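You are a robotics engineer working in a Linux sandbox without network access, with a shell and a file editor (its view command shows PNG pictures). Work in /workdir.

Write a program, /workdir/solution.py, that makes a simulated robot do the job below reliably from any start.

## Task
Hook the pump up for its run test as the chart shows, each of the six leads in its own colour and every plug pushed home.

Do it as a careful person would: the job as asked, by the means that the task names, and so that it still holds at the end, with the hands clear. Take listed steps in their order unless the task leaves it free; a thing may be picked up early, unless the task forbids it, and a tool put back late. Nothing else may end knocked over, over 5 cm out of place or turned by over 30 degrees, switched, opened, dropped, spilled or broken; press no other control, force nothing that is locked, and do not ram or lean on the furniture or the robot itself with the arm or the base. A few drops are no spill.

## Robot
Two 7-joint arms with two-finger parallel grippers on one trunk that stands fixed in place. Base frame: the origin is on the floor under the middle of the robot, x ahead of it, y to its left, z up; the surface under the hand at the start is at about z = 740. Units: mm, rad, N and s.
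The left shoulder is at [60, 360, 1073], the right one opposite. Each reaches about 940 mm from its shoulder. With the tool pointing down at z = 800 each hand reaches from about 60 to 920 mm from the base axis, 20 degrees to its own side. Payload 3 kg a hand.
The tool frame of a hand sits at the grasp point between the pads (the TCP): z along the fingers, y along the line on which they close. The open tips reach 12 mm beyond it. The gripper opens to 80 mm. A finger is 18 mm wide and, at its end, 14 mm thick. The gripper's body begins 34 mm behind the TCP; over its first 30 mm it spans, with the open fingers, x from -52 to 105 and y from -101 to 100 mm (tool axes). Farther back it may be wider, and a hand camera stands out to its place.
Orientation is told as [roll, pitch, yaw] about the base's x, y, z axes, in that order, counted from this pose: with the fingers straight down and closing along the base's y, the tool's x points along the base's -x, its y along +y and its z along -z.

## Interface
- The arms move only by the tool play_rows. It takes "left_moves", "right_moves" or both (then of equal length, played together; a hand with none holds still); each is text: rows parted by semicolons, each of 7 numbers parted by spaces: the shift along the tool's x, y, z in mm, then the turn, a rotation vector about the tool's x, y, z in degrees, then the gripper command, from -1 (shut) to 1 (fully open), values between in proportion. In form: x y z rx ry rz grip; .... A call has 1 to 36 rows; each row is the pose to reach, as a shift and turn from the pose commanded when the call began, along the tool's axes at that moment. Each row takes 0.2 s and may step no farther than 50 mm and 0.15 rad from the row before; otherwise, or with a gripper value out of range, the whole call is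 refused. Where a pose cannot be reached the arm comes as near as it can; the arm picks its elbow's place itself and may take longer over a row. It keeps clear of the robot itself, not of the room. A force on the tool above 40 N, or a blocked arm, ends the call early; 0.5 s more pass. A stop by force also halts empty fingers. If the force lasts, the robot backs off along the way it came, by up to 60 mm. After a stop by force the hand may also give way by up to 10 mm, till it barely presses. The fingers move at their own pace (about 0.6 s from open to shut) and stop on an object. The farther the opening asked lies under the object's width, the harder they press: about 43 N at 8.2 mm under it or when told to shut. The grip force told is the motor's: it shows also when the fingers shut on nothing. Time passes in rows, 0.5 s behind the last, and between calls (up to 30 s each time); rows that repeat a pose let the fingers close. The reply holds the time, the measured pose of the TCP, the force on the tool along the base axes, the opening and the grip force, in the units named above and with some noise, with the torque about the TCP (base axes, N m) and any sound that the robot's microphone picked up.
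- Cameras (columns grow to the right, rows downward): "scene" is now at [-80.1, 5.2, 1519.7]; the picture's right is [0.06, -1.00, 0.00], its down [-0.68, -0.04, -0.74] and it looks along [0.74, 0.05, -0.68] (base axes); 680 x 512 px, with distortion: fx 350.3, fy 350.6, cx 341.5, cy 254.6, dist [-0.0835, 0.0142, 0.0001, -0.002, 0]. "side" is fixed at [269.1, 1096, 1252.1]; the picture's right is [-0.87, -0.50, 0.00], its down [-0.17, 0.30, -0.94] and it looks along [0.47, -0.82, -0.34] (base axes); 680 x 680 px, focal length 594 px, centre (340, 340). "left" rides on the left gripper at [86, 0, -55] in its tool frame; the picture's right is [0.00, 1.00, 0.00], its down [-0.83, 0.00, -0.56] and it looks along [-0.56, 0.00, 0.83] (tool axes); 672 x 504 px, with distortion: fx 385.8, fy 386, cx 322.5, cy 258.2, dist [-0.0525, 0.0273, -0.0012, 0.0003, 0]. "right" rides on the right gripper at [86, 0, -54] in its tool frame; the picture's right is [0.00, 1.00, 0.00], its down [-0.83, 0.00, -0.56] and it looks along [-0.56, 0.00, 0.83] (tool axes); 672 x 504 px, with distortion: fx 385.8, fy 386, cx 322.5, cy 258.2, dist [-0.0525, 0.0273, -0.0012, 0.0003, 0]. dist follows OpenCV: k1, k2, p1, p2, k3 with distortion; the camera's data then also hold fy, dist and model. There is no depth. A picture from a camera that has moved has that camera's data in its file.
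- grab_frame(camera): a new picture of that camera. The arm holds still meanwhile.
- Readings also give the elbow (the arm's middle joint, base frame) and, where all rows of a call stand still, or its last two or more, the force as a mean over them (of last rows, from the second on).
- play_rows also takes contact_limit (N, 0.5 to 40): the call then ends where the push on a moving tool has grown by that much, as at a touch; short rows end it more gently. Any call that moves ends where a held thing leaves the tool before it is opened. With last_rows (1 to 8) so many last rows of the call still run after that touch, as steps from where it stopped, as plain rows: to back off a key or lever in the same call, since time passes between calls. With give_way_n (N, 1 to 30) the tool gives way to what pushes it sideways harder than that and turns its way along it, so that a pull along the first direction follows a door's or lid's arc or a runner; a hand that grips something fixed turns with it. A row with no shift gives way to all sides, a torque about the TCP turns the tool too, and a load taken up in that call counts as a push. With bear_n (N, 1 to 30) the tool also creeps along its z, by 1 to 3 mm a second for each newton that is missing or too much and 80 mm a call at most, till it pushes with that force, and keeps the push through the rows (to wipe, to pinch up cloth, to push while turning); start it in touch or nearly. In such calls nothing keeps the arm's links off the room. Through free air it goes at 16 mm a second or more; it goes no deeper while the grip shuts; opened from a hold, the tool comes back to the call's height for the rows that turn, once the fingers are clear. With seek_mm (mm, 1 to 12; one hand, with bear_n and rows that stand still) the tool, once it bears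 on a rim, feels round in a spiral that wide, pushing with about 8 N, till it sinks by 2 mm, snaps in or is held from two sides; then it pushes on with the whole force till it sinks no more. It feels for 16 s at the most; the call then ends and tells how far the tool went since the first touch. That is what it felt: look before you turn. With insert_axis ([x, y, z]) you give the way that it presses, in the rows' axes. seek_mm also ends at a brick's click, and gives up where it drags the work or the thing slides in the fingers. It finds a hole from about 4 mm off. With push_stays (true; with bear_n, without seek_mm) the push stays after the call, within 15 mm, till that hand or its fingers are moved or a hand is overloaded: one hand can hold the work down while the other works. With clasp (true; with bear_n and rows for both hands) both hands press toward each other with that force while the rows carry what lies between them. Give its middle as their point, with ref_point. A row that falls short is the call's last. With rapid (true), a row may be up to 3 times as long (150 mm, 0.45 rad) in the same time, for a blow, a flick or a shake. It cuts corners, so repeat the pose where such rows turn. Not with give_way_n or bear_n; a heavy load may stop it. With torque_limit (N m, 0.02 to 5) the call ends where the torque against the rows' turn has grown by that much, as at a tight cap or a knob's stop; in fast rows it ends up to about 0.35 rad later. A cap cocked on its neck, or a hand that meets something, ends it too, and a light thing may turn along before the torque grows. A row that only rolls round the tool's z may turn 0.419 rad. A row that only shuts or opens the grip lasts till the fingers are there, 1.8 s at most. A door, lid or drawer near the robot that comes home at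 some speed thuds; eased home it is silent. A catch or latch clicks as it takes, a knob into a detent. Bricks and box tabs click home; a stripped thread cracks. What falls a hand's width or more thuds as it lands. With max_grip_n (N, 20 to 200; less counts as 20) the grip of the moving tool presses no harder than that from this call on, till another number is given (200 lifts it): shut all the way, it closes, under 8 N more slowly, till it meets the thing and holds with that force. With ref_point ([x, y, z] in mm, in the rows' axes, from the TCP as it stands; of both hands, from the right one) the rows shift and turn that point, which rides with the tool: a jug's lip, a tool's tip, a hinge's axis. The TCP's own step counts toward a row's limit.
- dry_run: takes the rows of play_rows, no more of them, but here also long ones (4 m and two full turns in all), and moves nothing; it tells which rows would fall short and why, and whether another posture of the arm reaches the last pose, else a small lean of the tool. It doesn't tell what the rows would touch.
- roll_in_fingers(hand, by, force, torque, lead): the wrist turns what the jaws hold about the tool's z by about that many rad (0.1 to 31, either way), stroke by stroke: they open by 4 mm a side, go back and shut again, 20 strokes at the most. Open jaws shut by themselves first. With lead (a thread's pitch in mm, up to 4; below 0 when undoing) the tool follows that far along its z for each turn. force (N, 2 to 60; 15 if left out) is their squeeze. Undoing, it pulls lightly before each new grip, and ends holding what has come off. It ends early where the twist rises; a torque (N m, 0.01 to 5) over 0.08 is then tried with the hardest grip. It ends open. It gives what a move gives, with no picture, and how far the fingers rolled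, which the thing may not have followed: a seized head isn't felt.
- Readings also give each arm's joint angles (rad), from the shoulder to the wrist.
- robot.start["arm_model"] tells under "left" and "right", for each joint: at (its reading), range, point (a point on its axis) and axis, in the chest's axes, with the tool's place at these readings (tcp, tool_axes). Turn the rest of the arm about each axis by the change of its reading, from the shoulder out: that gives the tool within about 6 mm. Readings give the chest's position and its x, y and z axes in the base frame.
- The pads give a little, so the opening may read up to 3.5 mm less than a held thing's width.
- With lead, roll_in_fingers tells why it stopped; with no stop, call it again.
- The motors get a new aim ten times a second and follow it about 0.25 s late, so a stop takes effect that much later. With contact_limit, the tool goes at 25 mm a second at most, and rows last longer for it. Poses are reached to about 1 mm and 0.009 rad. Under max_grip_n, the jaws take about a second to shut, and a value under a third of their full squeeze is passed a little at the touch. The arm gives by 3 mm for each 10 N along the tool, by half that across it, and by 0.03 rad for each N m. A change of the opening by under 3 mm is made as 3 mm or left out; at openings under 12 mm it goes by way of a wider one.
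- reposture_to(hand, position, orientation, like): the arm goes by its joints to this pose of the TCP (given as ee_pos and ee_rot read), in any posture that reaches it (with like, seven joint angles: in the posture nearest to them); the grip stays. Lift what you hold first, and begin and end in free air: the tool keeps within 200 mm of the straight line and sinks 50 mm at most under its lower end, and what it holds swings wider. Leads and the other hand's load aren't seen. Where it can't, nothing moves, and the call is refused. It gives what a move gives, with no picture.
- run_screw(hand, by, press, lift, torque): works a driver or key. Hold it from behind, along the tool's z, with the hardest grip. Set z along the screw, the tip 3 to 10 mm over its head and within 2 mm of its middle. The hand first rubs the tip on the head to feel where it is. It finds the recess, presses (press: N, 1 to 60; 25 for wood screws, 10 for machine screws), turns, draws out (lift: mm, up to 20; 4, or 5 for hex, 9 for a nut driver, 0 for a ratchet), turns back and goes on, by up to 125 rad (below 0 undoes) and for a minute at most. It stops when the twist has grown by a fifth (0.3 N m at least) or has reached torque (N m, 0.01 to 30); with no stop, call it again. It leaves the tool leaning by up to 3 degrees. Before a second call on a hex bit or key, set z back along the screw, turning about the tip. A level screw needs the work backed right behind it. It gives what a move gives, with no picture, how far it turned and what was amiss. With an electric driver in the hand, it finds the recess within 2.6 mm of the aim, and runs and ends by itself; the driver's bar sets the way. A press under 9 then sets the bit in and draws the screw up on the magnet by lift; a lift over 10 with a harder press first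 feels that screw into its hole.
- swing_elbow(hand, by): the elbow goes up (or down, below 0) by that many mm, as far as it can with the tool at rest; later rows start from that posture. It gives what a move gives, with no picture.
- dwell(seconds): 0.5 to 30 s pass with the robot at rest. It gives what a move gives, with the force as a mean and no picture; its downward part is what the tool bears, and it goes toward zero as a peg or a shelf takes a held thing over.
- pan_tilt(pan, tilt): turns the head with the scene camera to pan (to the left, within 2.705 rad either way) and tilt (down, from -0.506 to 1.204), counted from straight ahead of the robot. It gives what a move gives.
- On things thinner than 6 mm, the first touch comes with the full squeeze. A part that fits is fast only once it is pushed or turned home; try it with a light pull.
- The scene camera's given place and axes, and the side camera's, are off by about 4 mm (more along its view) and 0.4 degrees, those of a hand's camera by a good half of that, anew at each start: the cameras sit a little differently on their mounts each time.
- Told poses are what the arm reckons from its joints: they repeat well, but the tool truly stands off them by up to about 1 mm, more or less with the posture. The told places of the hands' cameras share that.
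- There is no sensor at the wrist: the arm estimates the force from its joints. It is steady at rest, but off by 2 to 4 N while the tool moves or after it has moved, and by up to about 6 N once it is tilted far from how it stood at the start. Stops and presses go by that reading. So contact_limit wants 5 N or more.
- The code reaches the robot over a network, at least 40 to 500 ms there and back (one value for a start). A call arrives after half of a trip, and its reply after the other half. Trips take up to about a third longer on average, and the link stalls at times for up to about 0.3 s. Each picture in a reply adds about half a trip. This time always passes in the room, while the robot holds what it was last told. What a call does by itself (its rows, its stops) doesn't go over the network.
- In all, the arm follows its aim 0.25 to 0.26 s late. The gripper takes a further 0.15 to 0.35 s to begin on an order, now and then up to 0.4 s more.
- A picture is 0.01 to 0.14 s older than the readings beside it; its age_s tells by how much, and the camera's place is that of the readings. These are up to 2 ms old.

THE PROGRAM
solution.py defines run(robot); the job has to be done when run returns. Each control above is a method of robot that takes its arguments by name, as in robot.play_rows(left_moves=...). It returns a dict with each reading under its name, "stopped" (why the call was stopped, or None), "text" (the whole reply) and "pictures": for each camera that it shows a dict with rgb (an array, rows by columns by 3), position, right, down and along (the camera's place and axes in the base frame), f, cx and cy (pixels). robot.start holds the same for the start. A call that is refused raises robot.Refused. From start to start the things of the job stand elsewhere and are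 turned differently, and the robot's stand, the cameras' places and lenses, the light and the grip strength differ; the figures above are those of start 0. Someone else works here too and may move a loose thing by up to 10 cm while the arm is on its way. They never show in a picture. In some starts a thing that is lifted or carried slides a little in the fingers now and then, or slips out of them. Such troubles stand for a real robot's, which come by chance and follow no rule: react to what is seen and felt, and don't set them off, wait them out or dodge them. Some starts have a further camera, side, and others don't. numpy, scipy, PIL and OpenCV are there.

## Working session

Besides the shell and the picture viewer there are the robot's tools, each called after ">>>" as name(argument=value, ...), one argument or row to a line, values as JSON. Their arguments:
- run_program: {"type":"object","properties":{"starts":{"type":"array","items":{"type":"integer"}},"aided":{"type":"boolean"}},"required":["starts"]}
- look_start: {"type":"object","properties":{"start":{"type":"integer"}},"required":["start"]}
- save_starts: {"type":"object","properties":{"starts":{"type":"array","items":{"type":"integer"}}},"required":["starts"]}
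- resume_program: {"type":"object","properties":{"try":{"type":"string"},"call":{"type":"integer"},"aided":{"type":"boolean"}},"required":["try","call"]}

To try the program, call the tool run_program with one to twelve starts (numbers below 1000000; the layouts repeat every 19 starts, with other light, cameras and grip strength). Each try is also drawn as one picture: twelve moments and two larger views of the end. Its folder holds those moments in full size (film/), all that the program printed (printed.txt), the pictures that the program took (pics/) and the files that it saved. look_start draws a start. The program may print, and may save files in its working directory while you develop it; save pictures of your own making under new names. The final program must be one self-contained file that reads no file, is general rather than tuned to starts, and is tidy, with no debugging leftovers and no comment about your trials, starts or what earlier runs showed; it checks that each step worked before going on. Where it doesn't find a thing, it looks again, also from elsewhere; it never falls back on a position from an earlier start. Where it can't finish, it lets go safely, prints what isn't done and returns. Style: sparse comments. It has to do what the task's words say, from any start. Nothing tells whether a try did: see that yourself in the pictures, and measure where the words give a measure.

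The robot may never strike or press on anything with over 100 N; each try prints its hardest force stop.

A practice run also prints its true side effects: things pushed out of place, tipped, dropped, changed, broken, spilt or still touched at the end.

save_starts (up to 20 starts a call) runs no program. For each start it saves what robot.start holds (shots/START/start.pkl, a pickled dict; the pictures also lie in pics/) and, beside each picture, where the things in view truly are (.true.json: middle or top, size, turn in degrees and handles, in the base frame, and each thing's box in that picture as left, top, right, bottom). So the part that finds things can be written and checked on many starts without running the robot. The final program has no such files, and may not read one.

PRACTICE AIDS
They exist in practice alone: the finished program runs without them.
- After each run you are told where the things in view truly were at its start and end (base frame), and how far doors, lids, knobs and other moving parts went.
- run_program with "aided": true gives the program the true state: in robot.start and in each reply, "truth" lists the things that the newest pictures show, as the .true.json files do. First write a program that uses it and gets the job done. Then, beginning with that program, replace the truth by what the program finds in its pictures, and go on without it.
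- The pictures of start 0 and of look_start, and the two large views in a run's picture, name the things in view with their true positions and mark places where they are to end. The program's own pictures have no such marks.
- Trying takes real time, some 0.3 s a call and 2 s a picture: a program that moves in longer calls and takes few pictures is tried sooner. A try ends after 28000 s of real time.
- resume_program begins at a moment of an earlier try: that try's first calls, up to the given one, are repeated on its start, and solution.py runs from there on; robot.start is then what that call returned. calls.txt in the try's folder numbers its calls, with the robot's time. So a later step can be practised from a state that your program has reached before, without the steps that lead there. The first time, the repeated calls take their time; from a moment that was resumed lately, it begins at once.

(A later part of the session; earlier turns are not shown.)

```bash
cd /workdir && cat src/d_bench.py
```

```text
# ---------------------------------------------------------------- the bench from above (rig frame, 1 mm cells)

MAP_FROM, MAP_SHAPE, MAP_Z = vec(-330, -640), (420, 1280), 4.0
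CELLS = np.dstack([*(np.indices(MAP_SHAPE) + MAP_FROM[:, None, None]), np.full(MAP_SHAPE, MAP_Z)])
HUES = {"red": (1.8, 0.48, 0.43), "blue": (0.49, 0.92, 1.67), "green": (0.48, 1.35, 0.7), "yellow": (2, 1.6, 0.53)}
RIG_PARTS = [cuboid((0, BOX_DEPTH), (a, b), (0, h)) for a, b, h in BOXES] + [cuboid((4, BOX_DEPTH), (-312, 312), (0, 20))]


class Plug:
    """A loose plug: where it lies or its cord is lost from sight, where it belongs and how its cord runs."""

    def __init__(self, colour, pose, seen=True, unseen_cord=0, hanging=False):
        self.colour, self.pose, self.seen, self.unseen_cord, self.hanging = colour, pose, seen, unseen_cord, hanging
        self.socket = self.twin = self.other_end = self.anchored = self.course = self.grip = self.crowded = None

    @property
    def boot(self):
        return self.pose.at((BOOT_END, 0, 0))

    @property
    def near_boxes(self):
        """Whether it must be moved before leads hang over it."""
        return self.seen and self.pose.p[0] > -104 and self.grip is None

    @property
    def exposure(self):
        """How surely other leads, once plugged in, would hem it in: from 0 to 1."""
        x, y = self.pose.p[0], abs(self.pose.p[1])
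        return max((1 - ramp(y, 170, 320)) * (0.6 + 0.4 * ramp(x, -215, -190)), 0.7 * (x > -152 and y < 345))


def cell_of(points):
    cells = np.rint(np.asarray(points)[..., :2] - MAP_FROM).astype(int)
    return np.clip(cells[..., 0], 0, MAP_SHAPE[0] - 1), np.clip(cells[..., 1], 0, MAP_SHAPE[1] - 1)


def paint(layer, points, value):
    corners = np.clip(np.rint(points[:, :2] - MAP_FROM), -5000, 5000).astype(np.int32)[:, ::-1]
    cv2.fillConvexPoly(layer, cv2.convexHull(corners), value)


def grown(layer, radius):
    return cv2.dilate(layer, disc(2 * radius + 1))


def ramp(values, low, high):
    return np.clip((values - low) / (high - low), 0, 1)


def crisp(response, least):
    """1 inside things that give this response, 0 on their blurred fringe and elsewhere."""
    peak = grown(np.maximum(response, 1e-3), 4)
    return ramp(response / peak, 0.45, 0.7) * ramp(response, least, least + 0.12)


def seen_behind(view, points):
    """Where on the map this picture shows points that stand above it."""
    return view.eye + (points - view.eye) * (view.eye[2] - MAP_Z) / np.maximum(view.eye[2] - points[:, 2:], 1)


def from_above(view, things):
    """The picture's log colours on the map's cells, and the cells that these things leave in sight."""
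    uv = view.project(CELLS)
    hidden = np.zeros(MAP_SHAPE, np.uint8)
    for part in things + [view.tool.at(part) for part in finger_parts(view.gap)]:
        paint(hidden, seen_behind(view, part), 1)
    colours = np.log(sample(cv2.GaussianBlur(view.rgb, (0, 0), 0.6), uv) + 10)
    return colours, view.shows(uv) & (grown(hidden, 1) == 0)


def find_front_edge(views):
    """The x of the bench's front edge, from its brown facing; None where it doesn't show."""
    profiles = []
    for view in views:
        colours, seen = from_above(view, [])
        brown = np.ma.array(colours[..., 0] - colours[..., 2], mask=~seen)[:200, 240:-240]
        profiles.append(np.ma.median(brown[:-5] - brown[5:], axis=1).filled(0))
    drop = ndimage.uniform_filter1d(np.mean(profiles, 0), 3)
    return MAP_FROM[0] + np.argmax(drop) + 4 if drop.max() > 0.1 else None


def find_fixtures(views):
    """Cells behind the leads or beside the bench that show something large, such as the chart."""
    found = np.zeros(MAP_SHAPE, np.uint8)
    for view in views:
        colours, seen = from_above(view, RIG_PARTS)
        tint = colours - np.median(colours[seen & (CELLS[..., 0] > -220)], axis=0)
        odd = seen & (tint.mean(2) + 2 * np.ptp(tint, axis=2) > 0.4) & (CELLS[..., 0] > -150)
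        odd = cv2.morphologyEx(odd.astype(np.uint8), cv2.MORPH_OPEN, disc(7))
        found |= cv2.morphologyEx(cv2.morphologyEx(odd, cv2.MORPH_CLOSE, disc(13)), cv2.MORPH_OPEN, disc(27))
    count, labels, stats, _ = cv2.connectedComponentsWithStats(grown(found, 12))
    fixtures = np.zeros(MAP_SHAPE, np.uint8)
    for k in range(1, count):
        if stats[k, cv2.CC_STAT_AREA] > 5000:
            outline = CELLS[(labels == k) & (found > 0)]
            paint(fixtures, np.vstack([outline, outline + (400, 0, 0)]), 1)
    return grown(fixtures, 3) > 0


class Survey:
    """What lies where on the bench: a score for each colour in each cell, and the loose plugs."""

    def __init__(self, views, fixtures, edge, plugged):
        self.edge, self.plugged, self.on_bench = edge, plugged, CELLS[..., 0] > edge + 3
        standing = [mouth_of(socket) + cuboid((-44, 0), (-9, 9), (-8, 8)) for socket in plugged]
        tint, nearest = np.zeros((*MAP_SHAPE, 3), np.float32), np.full(MAP_SHAPE, np.inf)
        self.views, self.source = views, np.zeros(MAP_SHAPE, int)
        for k, view in enumerate(views):
            colours, seen = from_above(view, RIG_PARTS + standing)
            seen &= ~fixtures & (CELLS[..., 0] > edge - 18)
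            if not seen.any():
                continue
            distance = np.where(seen, np.linalg.norm(CELLS - view.eye, axis=2), np.inf)
            better = distance < nearest
            tint[better] = (colours - self.background(colours, seen))[better]
            nearest[better], self.source[better] = distance[better], k
        self.seen = np.isfinite(nearest)
        light = tint.mean(2)
        hues = np.log(list(HUES.values()))
        along = (tint - light[..., None]) @ unit(hues - hues.mean(1, keepdims=True)).T.astype(np.float32)
        grey = 1 - ramp(along.max(2), 0.15, 0.35)
        self.scores = {name: crisp(along[..., k], 0.2) * (along.argmax(2) == k) for k, name in enumerate(HUES)}
        self.scores["white"] = crisp(light, 0.2) * grey
        self.scores["black"] = crisp(-light, 0.35) * grey
        self.dim = ramp(-light, 0.08, 0.28) * grey
        self.brass = (crisp(along[..., 3], 0.15) * (along[..., 3] > 0.8 * along.max(2))).astype(np.float32)

    @staticmethod
    def background(colours, seen):
        coarse, known = colours[2::5, 2::5], seen[2::5, 2::5]
        coarse = np.where(known[..., None], coarse, np.median(colours[seen], axis=0))
        smooth = cv2.medianBlur((coarse * 45).astype(np.uint8), 13).astype(np.float32) / 45
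        return cv2.resize(cv2.GaussianBlur(smooth, (0, 0), 1.5), MAP_SHAPE[::-1])

    def view_of(self, place):
        return self.views[self.source[cell_of(place)]]

    def likeness(self, colour, places, yaws):
        """How much like a plug of this colour each place and heading looks."""
        own = self.scores[colour]
        body, pin_weight = (self.dim, 1.0) if colour == "black" else (own, 0.5)
        c, s = np.cos(yaws), np.sin(yaws)

        def mean(layer, xs, ys):
            x, y = (grid.reshape(-1, 1) for grid in np.meshgrid(xs, ys))
            offsets = np.stack([x * c - y * s, x * s + y * c], -1)
            return layer[cell_of(places[:, None, None, :2] + offsets)].mean(1)

        along = range(-12, 13, 3)
        filled = np.minimum(mean(body, along, (-4.5, -2.5)), mean(body, along, (2.5, 4.5)))
        pin = mean(self.brass, range(18, 29, 2), (-1, 0, 1)) - mean(self.brass, (35, 39), (-1, 1))
        spill = mean(own, (-10, 0, 10), (-11, 11)) + mean(own, (19, 23, 27), (-6, 6)) + mean(own, (-19, -25), (-7, 7))
        tail = mean(self.dim, (-17, -19), (-1, 1)) + mean(own, (-26, -29, -32), (-1, 0, 1))
        return (1.5 - pin_weight) * filled + pin_weight * pin + 0.25 * (tail - spill)

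    def find_plugs(self, colour, count):
        body = self.dim if colour == "black" else self.scores[colour]
        likely = cv2.filter2D(body.astype(np.float32), -1, disc(11) / disc(11).sum()) > 0.6
        if colour == "black":
            _, labels, stats, _ = cv2.connectedComponentsWithStats((self.brass > 0.5).astype(np.uint8))
            self.brass[grown((stats[:, 2:4].max(1) > 30)[labels].astype(np.uint8) * (labels > 0), 1) > 0] = 0
            likely &= cv2.dilate(self.brass, np.ones((41, 41))) > 0.8
        places, yaws = CELLS[::2, ::2][likely[::2, ::2]][:3000], np.radians(np.arange(0, 360, 6))
        plugs = []
        for _ in range(count + 3):
            likeness = self.likeness(colour, places, yaws) if len(places) and len(plugs) < count else np.zeros(1)
            if likeness.max() < 1.1:
                break
            at, yaw = np.unravel_index(likeness.argmax(), likeness.shape)
            pose = Pose(vec(*places[at, :2], BODY_FLAT), turned(np.degrees(yaws[yaw])))
            spread = vec(3, 2, 0.01, 0.01, 0.01, 5)
            fitted, share = align([self.view_of(pose.p)], plug_outline(colour), pose, spread, (4, 2.5, 2))
            self.notes.append((colour, round(float(likeness.max()), 2), round(share, 2)))  #dev
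            if likeness.max() + share > 1.65:
                plugs.append(Plug(colour, fitted if share > 0.4 else pose))
                paint(self.brass, plugs[-1].pose.at(cuboid((-16, 33), (-7, 7), (0,))), 0)
            near = np.abs(pose.local(places))
            places = places[(near[:, 0] > 24) | (near[:, 1] > 9)]
        return plugs

    def trace(self, colour, start, end=None):
        """The cord's course, a point each mm, from near start to near end or to as far as it shows."""
        own = ((self.scores[colour] > 0.4) & self.on_bench)[::2, ::2]
        passable = grown(own.astype(np.uint8), 7) > 0
        points, on_cord = CELLS[::2, ::2][passable], own[passable]
        if not on_cord.any():
            return np.zeros((0, 3))
        pairs = KDTree(points).query_pairs(4.6, output_type="ndarray")
        length = np.linalg.norm(points[pairs[:, 0]] - points[pairs[:, 1]], axis=1)
        cost = length * np.where(on_cord[pairs].all(1), 1, 6)
        graph = sparse.coo_matrix((cost, pairs.T), shape=(len(points),) * 2)

        def nearest(place, among):
            return np.argmin(np.where(among, np.linalg.norm(points[:, :2] - place[:2], axis=1), np.inf))

        distance, before = dijkstra(graph, directed=False, indices=nearest(start, on_cord), return_predecessors=True)
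        found = on_cord & np.isfinite(distance)
        course = [np.argmax(np.where(found, distance, -1)) if end is None else nearest(end, found)]
        while before[course[-1]] >= 0:
            course.append(before[course[-1]])
        course = ndimage.gaussian_filter1d(points[course[::-1]], 1.5, axis=0, mode="nearest")
        along = np.append(0, np.cumsum(np.linalg.norm(np.diff(course, axis=0), axis=1)))
        return np.stack([np.interp(np.arange(along[-1] + 1), along, values) for values in course.T], 1)

    def lost_end(self, colour, start):
        """Stands for a plug that doesn't show: where its cord, followed from start, is lost from sight."""
        course = self.trace(colour, start)
        if len(course) < 60:
            return []
        ahead, hanging = unit(course[-1] - course[-12]), course[-1, 0] < self.edge + 15
        pose = Pose(course[-1] - BOOT_END * ahead, turned(heading(ahead)))
        return [Plug(colour, pose, False, np.clip(CORD_LENGTH - len(course), 0, 330 if hanging else 100), hanging)]

    def loose_ends(self, colour):
        """The plugs of this lead that aren't in their sockets yet, from left to right."""
        free = [socket for socket in CHART[colour] if socket not in self.plugged]
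        plugs = self.find_plugs(colour, len(free))
        ends = [mouth_of(socket) + (-40, 0, 0) for socket in CHART[colour] if socket in self.plugged]
        ends += [plug.boot for plug in plugs]
        if len(plugs) < len(free):
            ends = ends or list(self.trace(colour, vec(-120, 0, 0))[-1:])
            plugs += self.lost_end(colour, ends[0]) if ends else []
        plugs.sort(key=lambda plug: -plug.pose.p[1])
        for plug, socket in zip(plugs, free):
            plug.socket, plug.anchored = socket, len(free) == 1
            plug.twin = next((other for other in plugs if other is not plug), None)
            plug.other_end = plug.twin.boot if plug.twin else ends[0]
            plug.course = self.trace(colour, plug.other_end, plug.boot)
        return plugs

    def burden(self, plug):
        """How much the cords that lie over its own would be disturbed if this plug were lifted."""
        cells = cell_of(plug.course)
        others = np.max([score[cells] for name, score in self.scores.items() if name != plug.colour], 0)
        hidden = (others > 0.5) & (self.scores[plug.colour][cells] < 0.3)
        crossings = np.flatnonzero(hidden[1:] & ~hidden[:-1])
        return np.sum((crossings[np.diff(crossings, prepend=-99) > 15] / CORD_LENGTH) ** 2)

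    notes = []  #dev
```

```bash
cd /workdir && cat src/e_grips.py
```

```text
# ---------------------------------------------------------------- where a hand has room

SIDE_OPENING, END_OPENING = 20.0, 37.0
END_REACH = PAD_TIP + BOOT_RADIUS - 0.2
CLEAR, ON_A_CORD = 1.5, 4.6  # how deep a hand may reach into the map of heights


def grid(x, y, z):
    return cuboid(np.atleast_1d(x), np.atleast_1d(y), np.atleast_1d(z))


def fingertip_points(opening, closed):
    """The fingertips' lower surface, swept from open to closed, in tool axes."""
    across = np.arange(closed / 2 + 2, opening / 2 + FINGER_THICK + 0.1, 2)
    across = np.append(across, -across)
    return np.vstack([grid((9, 7, 4, 0, -4, -9), across, PAD_TIP), grid((9, -9), across, (8, 3, -4))])


def hand_points(opening):
    """The rest of the hand's lower surface: finger roots, body, rear block, camera and wrist."""
    roots = [grid((-11, 11), side * (opening / 2 + out), z) for side in (1, -1) for out, z in ((20, -14), (27, -25))]
    body = grid((-19, 19), np.linspace(-101, 101, 30), (-37, -65))
    block = [grid(x, (-16, 0, 16), z) for x, z in ((-30, -45.5), (-38, -45.5), (-46, -45.5), (-53, -45.5), (-53, -84))]
    camera = [grid(x, np.linspace(-15, 15, 5), z) for x, z in ((74, -62), (83, -56), (92.5, -50), (99, -58), (110, -72))]
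    wrist = [ring(z, radius, 24)[:, ::-1] for z, radius in ((-115, 84), (-150, 84), (-200, 60), (-260, 60))]
    return np.vstack([*roots, body, *block, *camera, *wrist])


def tip_height(pitch):
    """How high the TCP is when the fingertips stand on the bench."""
    return PAD_HALF * np.sin(np.radians(pitch)) + PAD_TIP * np.cos(np.radians(pitch))


class SideGrip(namedtuple("SideGrip", "turn pitch back")):
    """Along the plug, on the sides of its body, back mm behind its middle."""
    opening, closed, squeeze, gaps = SIDE_OPENING, 2 * BODY_RADIUS + 2, 200, (9.5, 14.5)

    def on(self, plug):
        yaw = heading(plug.R[:, 0])
        place = plug.p - self.back * toward(yaw)
        return Pose(vec(*place[:2], tip_height(self.pitch)), tool_axes(yaw + self.turn, self.pitch))

    def shifts_up(self, plug):
        """The way that draws the plug back from under whatever may lie on its nose, and lifts it."""
        back = -(PIN_TIP - 6 + self.back) * toward(heading(plug.R[:, 0]))
        back[0] = min(back[0], max(-130 - plug.p[0], 0))
        return [share * back + height * UP for share, height in ((0.2, 8), (0.6, 11), (1, 14), (1, 55))]


class SkewGrip(SideGrip):
    """Askew on the sides of its body: the closing fingers turn the plug into line."""
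    opening = 31.0


class CordGrip(SideGrip):
    """On the cord, just behind the plug."""
    opening, closed, squeeze, gaps = 17.0, 11.0, 25, (0.8, 5)


class EndGrip(namedtuple("EndGrip", "turn pitch offset")):
    """Across the plug, on the ends of its body above pin and boot: works close to the boxes."""
    opening, closed, squeeze, gaps = END_OPENING, 2 * BODY_HALF, 25, (24, 31)

    def on(self, plug):
        R = tool_axes(heading(plug.R[:, 0]) + self.turn, self.pitch)
        return Pose(plug.p - R @ vec(self.offset, 0, END_REACH), R)

    def shifts_up(self, plug):
        return [vec(-3, 0, 14), vec(-12, 0, 60)]


# Grips to plug in with. The tester is tall enough to meet the hand's rear block, unless the hand leans back further.
PLUGGING_GRIPS = [SideGrip(0, 29, 8), SideGrip(0, 26, 8)]
TESTER_GRIPS = [SideGrip(0, 33, 11), SideGrip(0, 30, 8), SideGrip(0, 27, 10)]

# Grips that only carry.
END_GRIPS = [EndGrip(side * 90 + skew, pitch, offset) for skew in (0, -6, 6, -12, 12)
             for pitch, offset in ((30, 4), (31, 0), (34, -3), (35.3, -5)) for side in (1, -1)]
TOP_GRIPS = [SideGrip(turn, pitch, back) for back in (0, -7, 7, -13, 13) for pitch in (0, 22) for turn in (0, 180)]
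SKEW_GRIPS = [SkewGrip(side * skew, 31, back) for skew in (10, 18, 25, 31) for back in (3, 9) for side in (1, -1)]
CORD_GRIPS = [CordGrip(turn, pitch, 33) for pitch in (0, 22) for turn in (0, 180)]


def square(grip):
    return grip._replace(turn=90 * round(grip.turn / 90))


def footprint(pose, margin=0.0):
    return pose.at(grid((BOOT_END - margin, PIN_TIP + margin), (-BODY_RADIUS - margin, BODY_RADIUS + margin), 0))


class Room:
    """The heights of what stands and lies on the bench."""

    def __init__(self, survey, plugs, plugged, fixtures):
        self.survey, self.plugs = survey, plugs
        tall = np.where(fixtures, 300, 0).astype(np.float32)
        for part in RIG_PARTS[::-1]:
            paint(tall, part, part[:, 2].max())
        for socket in plugged:
            paint(tall, mouth_of(socket) + grid((-48, -1), (-8, 8), 0), SOCKET_Z + 7)
        self.tall = np.where(grown(tall, 1) > 0, grown(tall, 1) + 3, 0)
        self.cords = {colour: (score > 0.5) & survey.on_bench for colour, score in survey.scores.items()}
        beside_others = grown(np.any([self.cords[c] for c in COLOURS if c != "black"], 0).astype(np.uint8), 2)
        self.cords["black"] &= (beside_others == 0) & (grown(self.tall, 7) < 100)

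    def heights(self, without_plug=None, without_cord=None):
        low = np.any([cells for colour, cells in self.cords.items() if colour != without_cord], 0)
        low = low.astype(np.float32) * 2 * CORD_RADIUS
        if without_plug:
            own = np.zeros(MAP_SHAPE, np.uint8)
            paint(own, footprint(without_plug.pose, 4), 1)
            low[(own > 0) & (self.cords[without_plug.colour] | self.cords["black"])] = 0
            paint(low, without_plug.pose.at(grid((10, PIN_TIP + 3), (-4, 4), 0)), 0)
        for plug in self.plugs:
            if plug is not without_plug:
                paint(low, plug.pose.at(grid((BOOT_END, PIN_TIP), (-2, 2), 0)), 9)
                paint(low, plug.pose.at(grid((-BODY_HALF, BODY_HALF), (-6, 6), 0)), 2 * BODY_FLAT)
        return np.maximum(low, self.tall)

    @staticmethod
    def intrusion(heights, tool, opening, closed):
        """How deep (mm) the hand in this pose reaches into things."""
        points = tool.at(np.vstack([fingertip_points(opening, closed), hand_points(opening)]))
        under = heights[cell_of(points)]
        depth = np.sort(np.where(under > 0, under - points[:, 2], 0))
        return max(depth[-2], depth[-1] - 4, 0)

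    def passable(self, rows):
        return all(self.intrusion(self.tall, row, END_OPENING, 0) == 0 for row in rows)

    def grips_for(self, pose, grips, heights, allowed=CLEAR):
        return [g for g in grips if self.intrusion(heights, g.on(pose), g.opening, g.closed) < allowed]

    def best_grip(self, plug, grips):
        """The first of these grips that has room at this plug, if any, and whether cords lie in its way."""
        heights = self.heights(plug)
        for allowed in () if self.covered(plug) else (CLEAR, ON_A_CORD):
            for grip in self.grips_for(plug.pose, grips, heights, allowed):
                return grip, allowed > CLEAR
        return None, True

    def pinches(self, plug, within):
        """Places along the plug's cord and hand poses that have room to pinch it there, from the plug back."""
        heights, course = self.heights(None, plug.colour), plug.course
        along = len(course) - 16
        while along > max(len(course) - within, 30):
            found = False
            if course[along, 0] > self.survey.edge + 14 and self.cords[plug.colour][cell_of(course[along])]:
                yaw = heading(course[along + 7] - course[along - 7])
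                for turn, pitch in ((0, 0), (180, 0), (0, 22), (180, 22), (30, 20), (-30, 20), (150, 20), (-150, 20)):
                    tool = Pose(vec(*course[along, :2], tip_height(pitch)), tool_axes(yaw + turn, pitch))
                    if self.intrusion(heights, tool, CordGrip.opening + 3, 0) < CLEAR:
                        found = True
                        yield along, tool
            along -= 40 if found else 5

    def covered(self, plug):
        """Whether another lead's cord lies across the plug's body."""
        view, scores = self.survey.view_of(plug.pose.p), self.survey.scores
        on_top, beside = (cell_of(seen_behind(view, plug.pose.at(grid(np.arange(-reach, reach + 1), y, BODY_FLAT / 2))))
                          for reach, y in ((12, (-2, 0, 2)), (26, (-11, -9, 9, 11))))
        bare = scores[plug.colour][on_top] > 0.5
        return any(np.sum((score[on_top] > 0.5) & ~bare) > 6 and np.sum(score[beside] > 0.5) > 6 for score in scores.values())

    def overlaying(self, plug, places, ahead):
        """A cost for each of these places and directions, by how near its cord would run to other leads' plugs."""
        bend = places - 110 * ahead
        trail = np.concatenate([np.linspace(places - 25 * ahead, bend, 10), np.linspace(bend, plug.other_end, 36)[:24]])
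        cost = np.zeros(len(places))
        for neighbour in self.plugs:
            if neighbour.colour != plug.colour:
                nearest = np.linalg.norm((trail - neighbour.pose.p)[..., :2], axis=2).min(0)
                cost += 0.03 * np.maximum(32 - nearest, 0) + 0.08 * np.maximum(18 - nearest, 0)
        return cost

    def crowding(self, heights, places, ahead):
        """A cost for each of these places and directions, by how near other things would be to a plug there."""
        to_cord, to_plug = (ndimage.distance_transform_edt(heights < level) for level in (1, 8))
        along = places[:, None] + np.arange(-24, 31, 6)[:, None] * ahead[:, None]
        return (0.16 * np.maximum(30 - to_cord[cell_of(along[:, :7])].min(1), 0)
                + 0.4 * np.maximum(30 - to_plug[cell_of(along)].min(1), 0) + 9 * ~self.survey.seen[cell_of(places)])
```

```bash
cd /workdir && cat src/f_hands.py
```

```text
# ---------------------------------------------------------------- handling a plug

CARRY_X, CARRY_Z, CARRY_STEP = -118.0, 92.0, 18
HOME_DEPTH = PIN_TIP - BODY_HALF - 0.5
PROUD = HOME_DEPTH - 1.4
ARM_STIFFNESS, ARM_STIFFNESS_ACROSS = 3.2, 6.0  # N/mm
ROCKING = [(0, pitch, yaw) for pitch, yaw in ((2, 0), (3.5, 0), (0, 0), (-3.5, 0), (0, 0), (0, 2), (0, -2), (0, 0), (0, 0))]


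def hover_over(tool):
    return [tool.moved((-15, 0, 165)), tool.moved((-12, 0, 50))]


def look_closely(arm, plug):
    """The plug's pose from the hand that hovers over it."""
    view = arm.look()
    offsets = (0, 0, 0, 0), (4, 0, 0, 0), (-4, 0, 0, 0), (0, 0, 3, 0), (0, 0, 2, np.radians(30))
    guesses = [plug.pose.nudged(vec(*offset, 0, 0)) for offset in offsets]
    pose, share = best_fit(view, plug.colour, guesses, vec(2, 2, 1.3, 6, 3, 3), (12, 6, 3, 2))
    note("close", keep("close", view=view, pose=pose, colour=plug.colour), pose, share, plug.pose.local(pose.p))  #dev
    if share < (0.4 if plug.colour == "black" else 0.45):
        raise Setback("the plug isn't where it was seen")
    return pose


def holds(arm, grip):
    return grip.gaps[0] < arm.gap < grip.gaps[1]


def take(arm, plug, grip, above_cords=False):
    """Grips the plug that the hand hovers over; returns its pose in the hand."""
    pose = look_closely(arm, plug)
    rest = arm.touch_down(grip.on(pose), 3 if isinstance(grip, EndGrip) else 4)
    if above_cords and rest < 2.2:
        arm.go(arm.pose.moved((0, 0, 3)))
    arm.set_fingers(0, max_grip_n=grip.squeeze)
    note("took", grip, "rest", rest, "z", arm.pose.p[2] - grip.on(pose).p[2], "gap", arm.gap, "above" * above_cords)  #dev
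    if not holds(arm, grip):
        raise Setback("the fingers didn't close on the plug")
    return arm.pose.inverse().then(pose)


def take_cord(arm, colour, tool):
    """Pinches the cord that the hand hovers over, near this pose."""
    view = arm.look()
    shifts = np.arange(-16, 17)[:, None] * tool.R[:, 1]
    strip = vec(*tool.p[:2], CORD_RADIUS + 1) + np.arange(-4, 5)[:, None] * np.cross(tool.R[:, 1], UP)
    profile = sample(view.feature(colour), view.project(shifts[:, None] + strip)).mean(1)
    ridge = ndimage.uniform_filter1d(profile - np.median(profile), 3) * (1 - np.linalg.norm(shifts, axis=1) / 30)
    note("cord", keep("cord", view=view, tool=tool, colour=colour), ridge.max(), ridge.argmax() - 16)  #dev
    if ridge.max() < 0.08:
        raise Setback("the cord isn't where it was seen")
    arm.touch_down(tool.moved(shifts[ridge.argmax()]), 4)
    arm.set_fingers(0, max_grip_n=CordGrip.squeeze)
    note("pinched", arm.pose.p[2] - tool.p[2], arm.gap)  #dev
    if not holds(arm, CordGrip):
        raise Setback("the fingers didn't close on the cord")


def way_by_cord(plug, along, tool, place):
    """From the pinch on a cord up till its plug dangles, over this place, and down so that the plug lies over."""
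    tail, ahead = len(plug.course) - along + plug.unseen_cord - BOOT_END, place.R[:, 0]
    R = turned(heading(ahead) - heading(plug.course[along + 7] - plug.course[along - 7])) @ tool.R
    lift, leash = (tail + 35) * UP, along - 10 if plug.anchored else np.inf
    clear = Pose(vec(plug.course[-1, 0] - 28, plug.course[-1, 1], tool.p[2]), tool.R) if plug.hanging else tool
    way = [clear.moved(40 * UP), clear.moved(lift), Pose(place.p - min(tail, 45) * ahead + lift, R),
           Pose(place.p - (20 + 0.6 * tail) * ahead + 20 * UP, R)]
    slack = [min(leash - np.linalg.norm(pose.p - plug.other_end), 0) for pose in way]
    return [tool.moved(25 * UP)] + [pose.moved(s * unit(pose.p - plug.other_end)) for pose, s in zip(way, slack)]


def put_down(arm, pose, opening):
    arm.go(pose.moved((0, 0, 35)), step=CARRY_STEP)
    arm.touch_down(pose, 1)
    arm.set_fingers(opening)
    arm.go(arm.aim.moved((0, 0, 25)), arm.aim.moved((-12, 0, 90)))


def see_in_hand(arm, view, colour, held, anew):
    """The pose of the gripped plug in the hand, or None if the picture doesn't show it well."""
    if not holds(arm, SideGrip):
        raise Setback("the plug slipped out")
    pose = view.tool.then(held)
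    guesses = [pose]
    if anew:
        across = view.tool.R[:, 1]
        level = turned(heading(across) - 90, np.degrees(np.arcsin(pose.R[2, 0])), 30 if arm.gap < 11.4 else 0)
        pose = Pose(pose.p - across * view.tool.local(pose.p)[1], level)
        pivot = pose.at((-8, 0, 0))
        guesses = [pose.swung(pivot, -np.radians(tilt) * across).moved((0, 0, drop))
                   for drop in (0, -2.5) for tilt in (0, 7, -7, 14)]
    if colour == "black":
        pose, share = fit_black_from_behind(view, pose)
    else:
        pose, share = best_fit(view, colour, guesses, vec(1, 0.5, 1.2, 4, 4, 1.2), (7, 4, 2, 2))
    note("held", keep("held", view=view, pose=pose, colour=colour), pose, share, "gap", arm.gap, truth_near(arm.arms, colour, pose.p))  #dev
    return view.tool.inverse().then(pose) if share > (0.55 if colour == "black" else 0.42) else None


def sits_well(held):
    return held is not None and 19 < pitch_of(lined_up(held, np.zeros(3), 0)) < 42


def lined_up(held, mouth, depth):
    """The tool pose that has the held plug's pin on the socket's axis, this deep."""
    R = tool_axes(0, 30)
    axis = R @ held.R[:, 0]
    R = turned(0, -np.degrees(np.arcsin(axis[2]))) @ turned(-heading(axis)) @ R
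    return Pose(mouth + (depth, 0, 0) - R @ held.at((PIN_TIP, 0, 0)), R)


def pitch_of(tool):
    return np.degrees(np.arcsin(np.clip(-tool.R[2, 0], -1, 1)))


def depth_allowed(held, socket):
    """How deep the pin can go before the hand itself would meet the box."""
    points = lined_up(held, mouth_of(socket), 0).at(np.vstack([hand_points(14), fingertip_points(14, 10)]))
    return -points[points[:, 2] < box_of(socket)[2] + 2, 0].max() - 1.5


def depth_in_socket(view, colour, mouth):
    """How deep the picture shows a plug in this socket, and how well it bears that out."""
    guesses = [Pose(mouth + (depth - PIN_TIP, 0, 0), turned(0, 0, roll)) for depth in (HOME_DEPTH, 11, 6) for roll in (0, 30)]
    pose, share = best_fit(view, colour, guesses, vec(2.5, 1, 0.2, 10, 1, 2), (5, 3, 2))
    return pose.at((PIN_TIP, 0, 0))[0] - mouth[0], share


class Push:
    """Pushing a held plug into its socket."""

    def __init__(self, arm, held, mouth):
        self.arm, self.held, self.mouth = arm, held, mouth
        self.free_force = arm.force[0]
        arm.arms.snapped = False

    @property
    def depth(self):
        return self.arm.pose.then(self.held).at((PIN_TIP, 0, 0))[0] - self.mouth[0]

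    @property
    def force(self):
        return self.free_force - self.arm.force[0]

    def to(self, depth, limit):
        self.arm.move(self.arm.aim.moved((depth - self.depth - max(self.force, 0) / ARM_STIFFNESS, 0, 0)),
                      step=1.6, contact_limit=limit)
        note("push", depth, limit, "->", self.depth, "F", self.force, "snap", self.arm.arms.snapped)  #dev

    def bear(self, force, turns=((0, 0, 0),) * 9, **options):
        """Bears on the plug with this force, turning it about the socket's mouth by these angles."""
        start = self.arm.aim
        self.arm.move(*(start.swung(self.mouth, turn) for turn in np.radians(turns)),
                      bear_n=force, insert_axis=start.R[0].tolist(), **options)
        note("bear", force, options, "->", self.depth, "F", self.force, self.arm.force, "snap", self.arm.arms.snapped)  #dev

    def start(self, depth):
        """Gets the pin into the hole; tells whether it is in."""
        self.to(depth, 9)
        if 1 < self.depth < depth - 4:
            self.bear(9, ROCKING)
        return self.depth > 4.5

    def finish(self):
        """Pushes the plug home, harder and harder till it snaps in or slides in the fingers."""
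        self.to(HOME_DEPTH + 5, 30)
        for force in (14, 22, 30):
            if not self.arm.arms.snapped and self.force < force - 3 and self.depth < HOME_DEPTH + 2.5:
                self.bear(force, give_way_n=2)
        if not self.arm.arms.snapped and self.depth < HOME_DEPTH - 2:
            self.bear(24, ROCKING)
        return self.arm.arms.snapped

    def let_go(self):
        ease = max(self.force - 5, 0) / ARM_STIFFNESS
        if ease:
            self.arm.arms.play({self.arm: [self.arm.aim.moved((-ease, 0, 0))]}, 45)
        self.arm.set_fingers(SIDE_OPENING)
        self.arm.aim = self.arm.pose


def grip_in_socket(arm, mouth, depth):
    """Takes a deep grip on a plug in its socket, ready for a push; None if there is no plug."""
    plug = Pose(mouth + (depth - PIN_TIP, 0, 0), np.eye(3))
    tool = Pose(plug.p + (-5.5, 0, 3), tool_axes(0, 38))
    arm.go(tool.moved((-3, 0, 7)), tool, opening=SIDE_OPENING, step=15)
    push, free = Push(arm, arm.pose.inverse().then(plug), mouth), arm.force
    arm.set_fingers(0, max_grip_n=SideGrip.squeeze)
    note("regrip", depth, arm.gap, arm.force - free)  #dev
    if not holds(arm, SideGrip):
        push.let_go()
        return None
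    arm.go(arm.aim.moved(np.clip((arm.force - free) * (0, 1, 1) / ARM_STIFFNESS_ACROSS, -3, 3)))
    return push


def pull_and_shed(arm):
    """Draws the gripped plug out and tips it, so that a cord that was caught on its pin slides off."""
    arm.go(arm.aim.moved((-24, 0, 0)), step=2)
    drawn = arm.aim.moved((-40, 0, 8))
    arm.go(drawn, Pose(drawn.p, tool_axes(0, -5)), Pose(drawn.p + (-15, 0, 45), tool_axes(0, -5)),
           drawn.moved((-15, 0, 45)), step=12)


def back_away(arm):
    arm.go(arm.aim.moved((-8, 0, 14)), arm.aim.moved((-35, 0, 70)), step=25)
```

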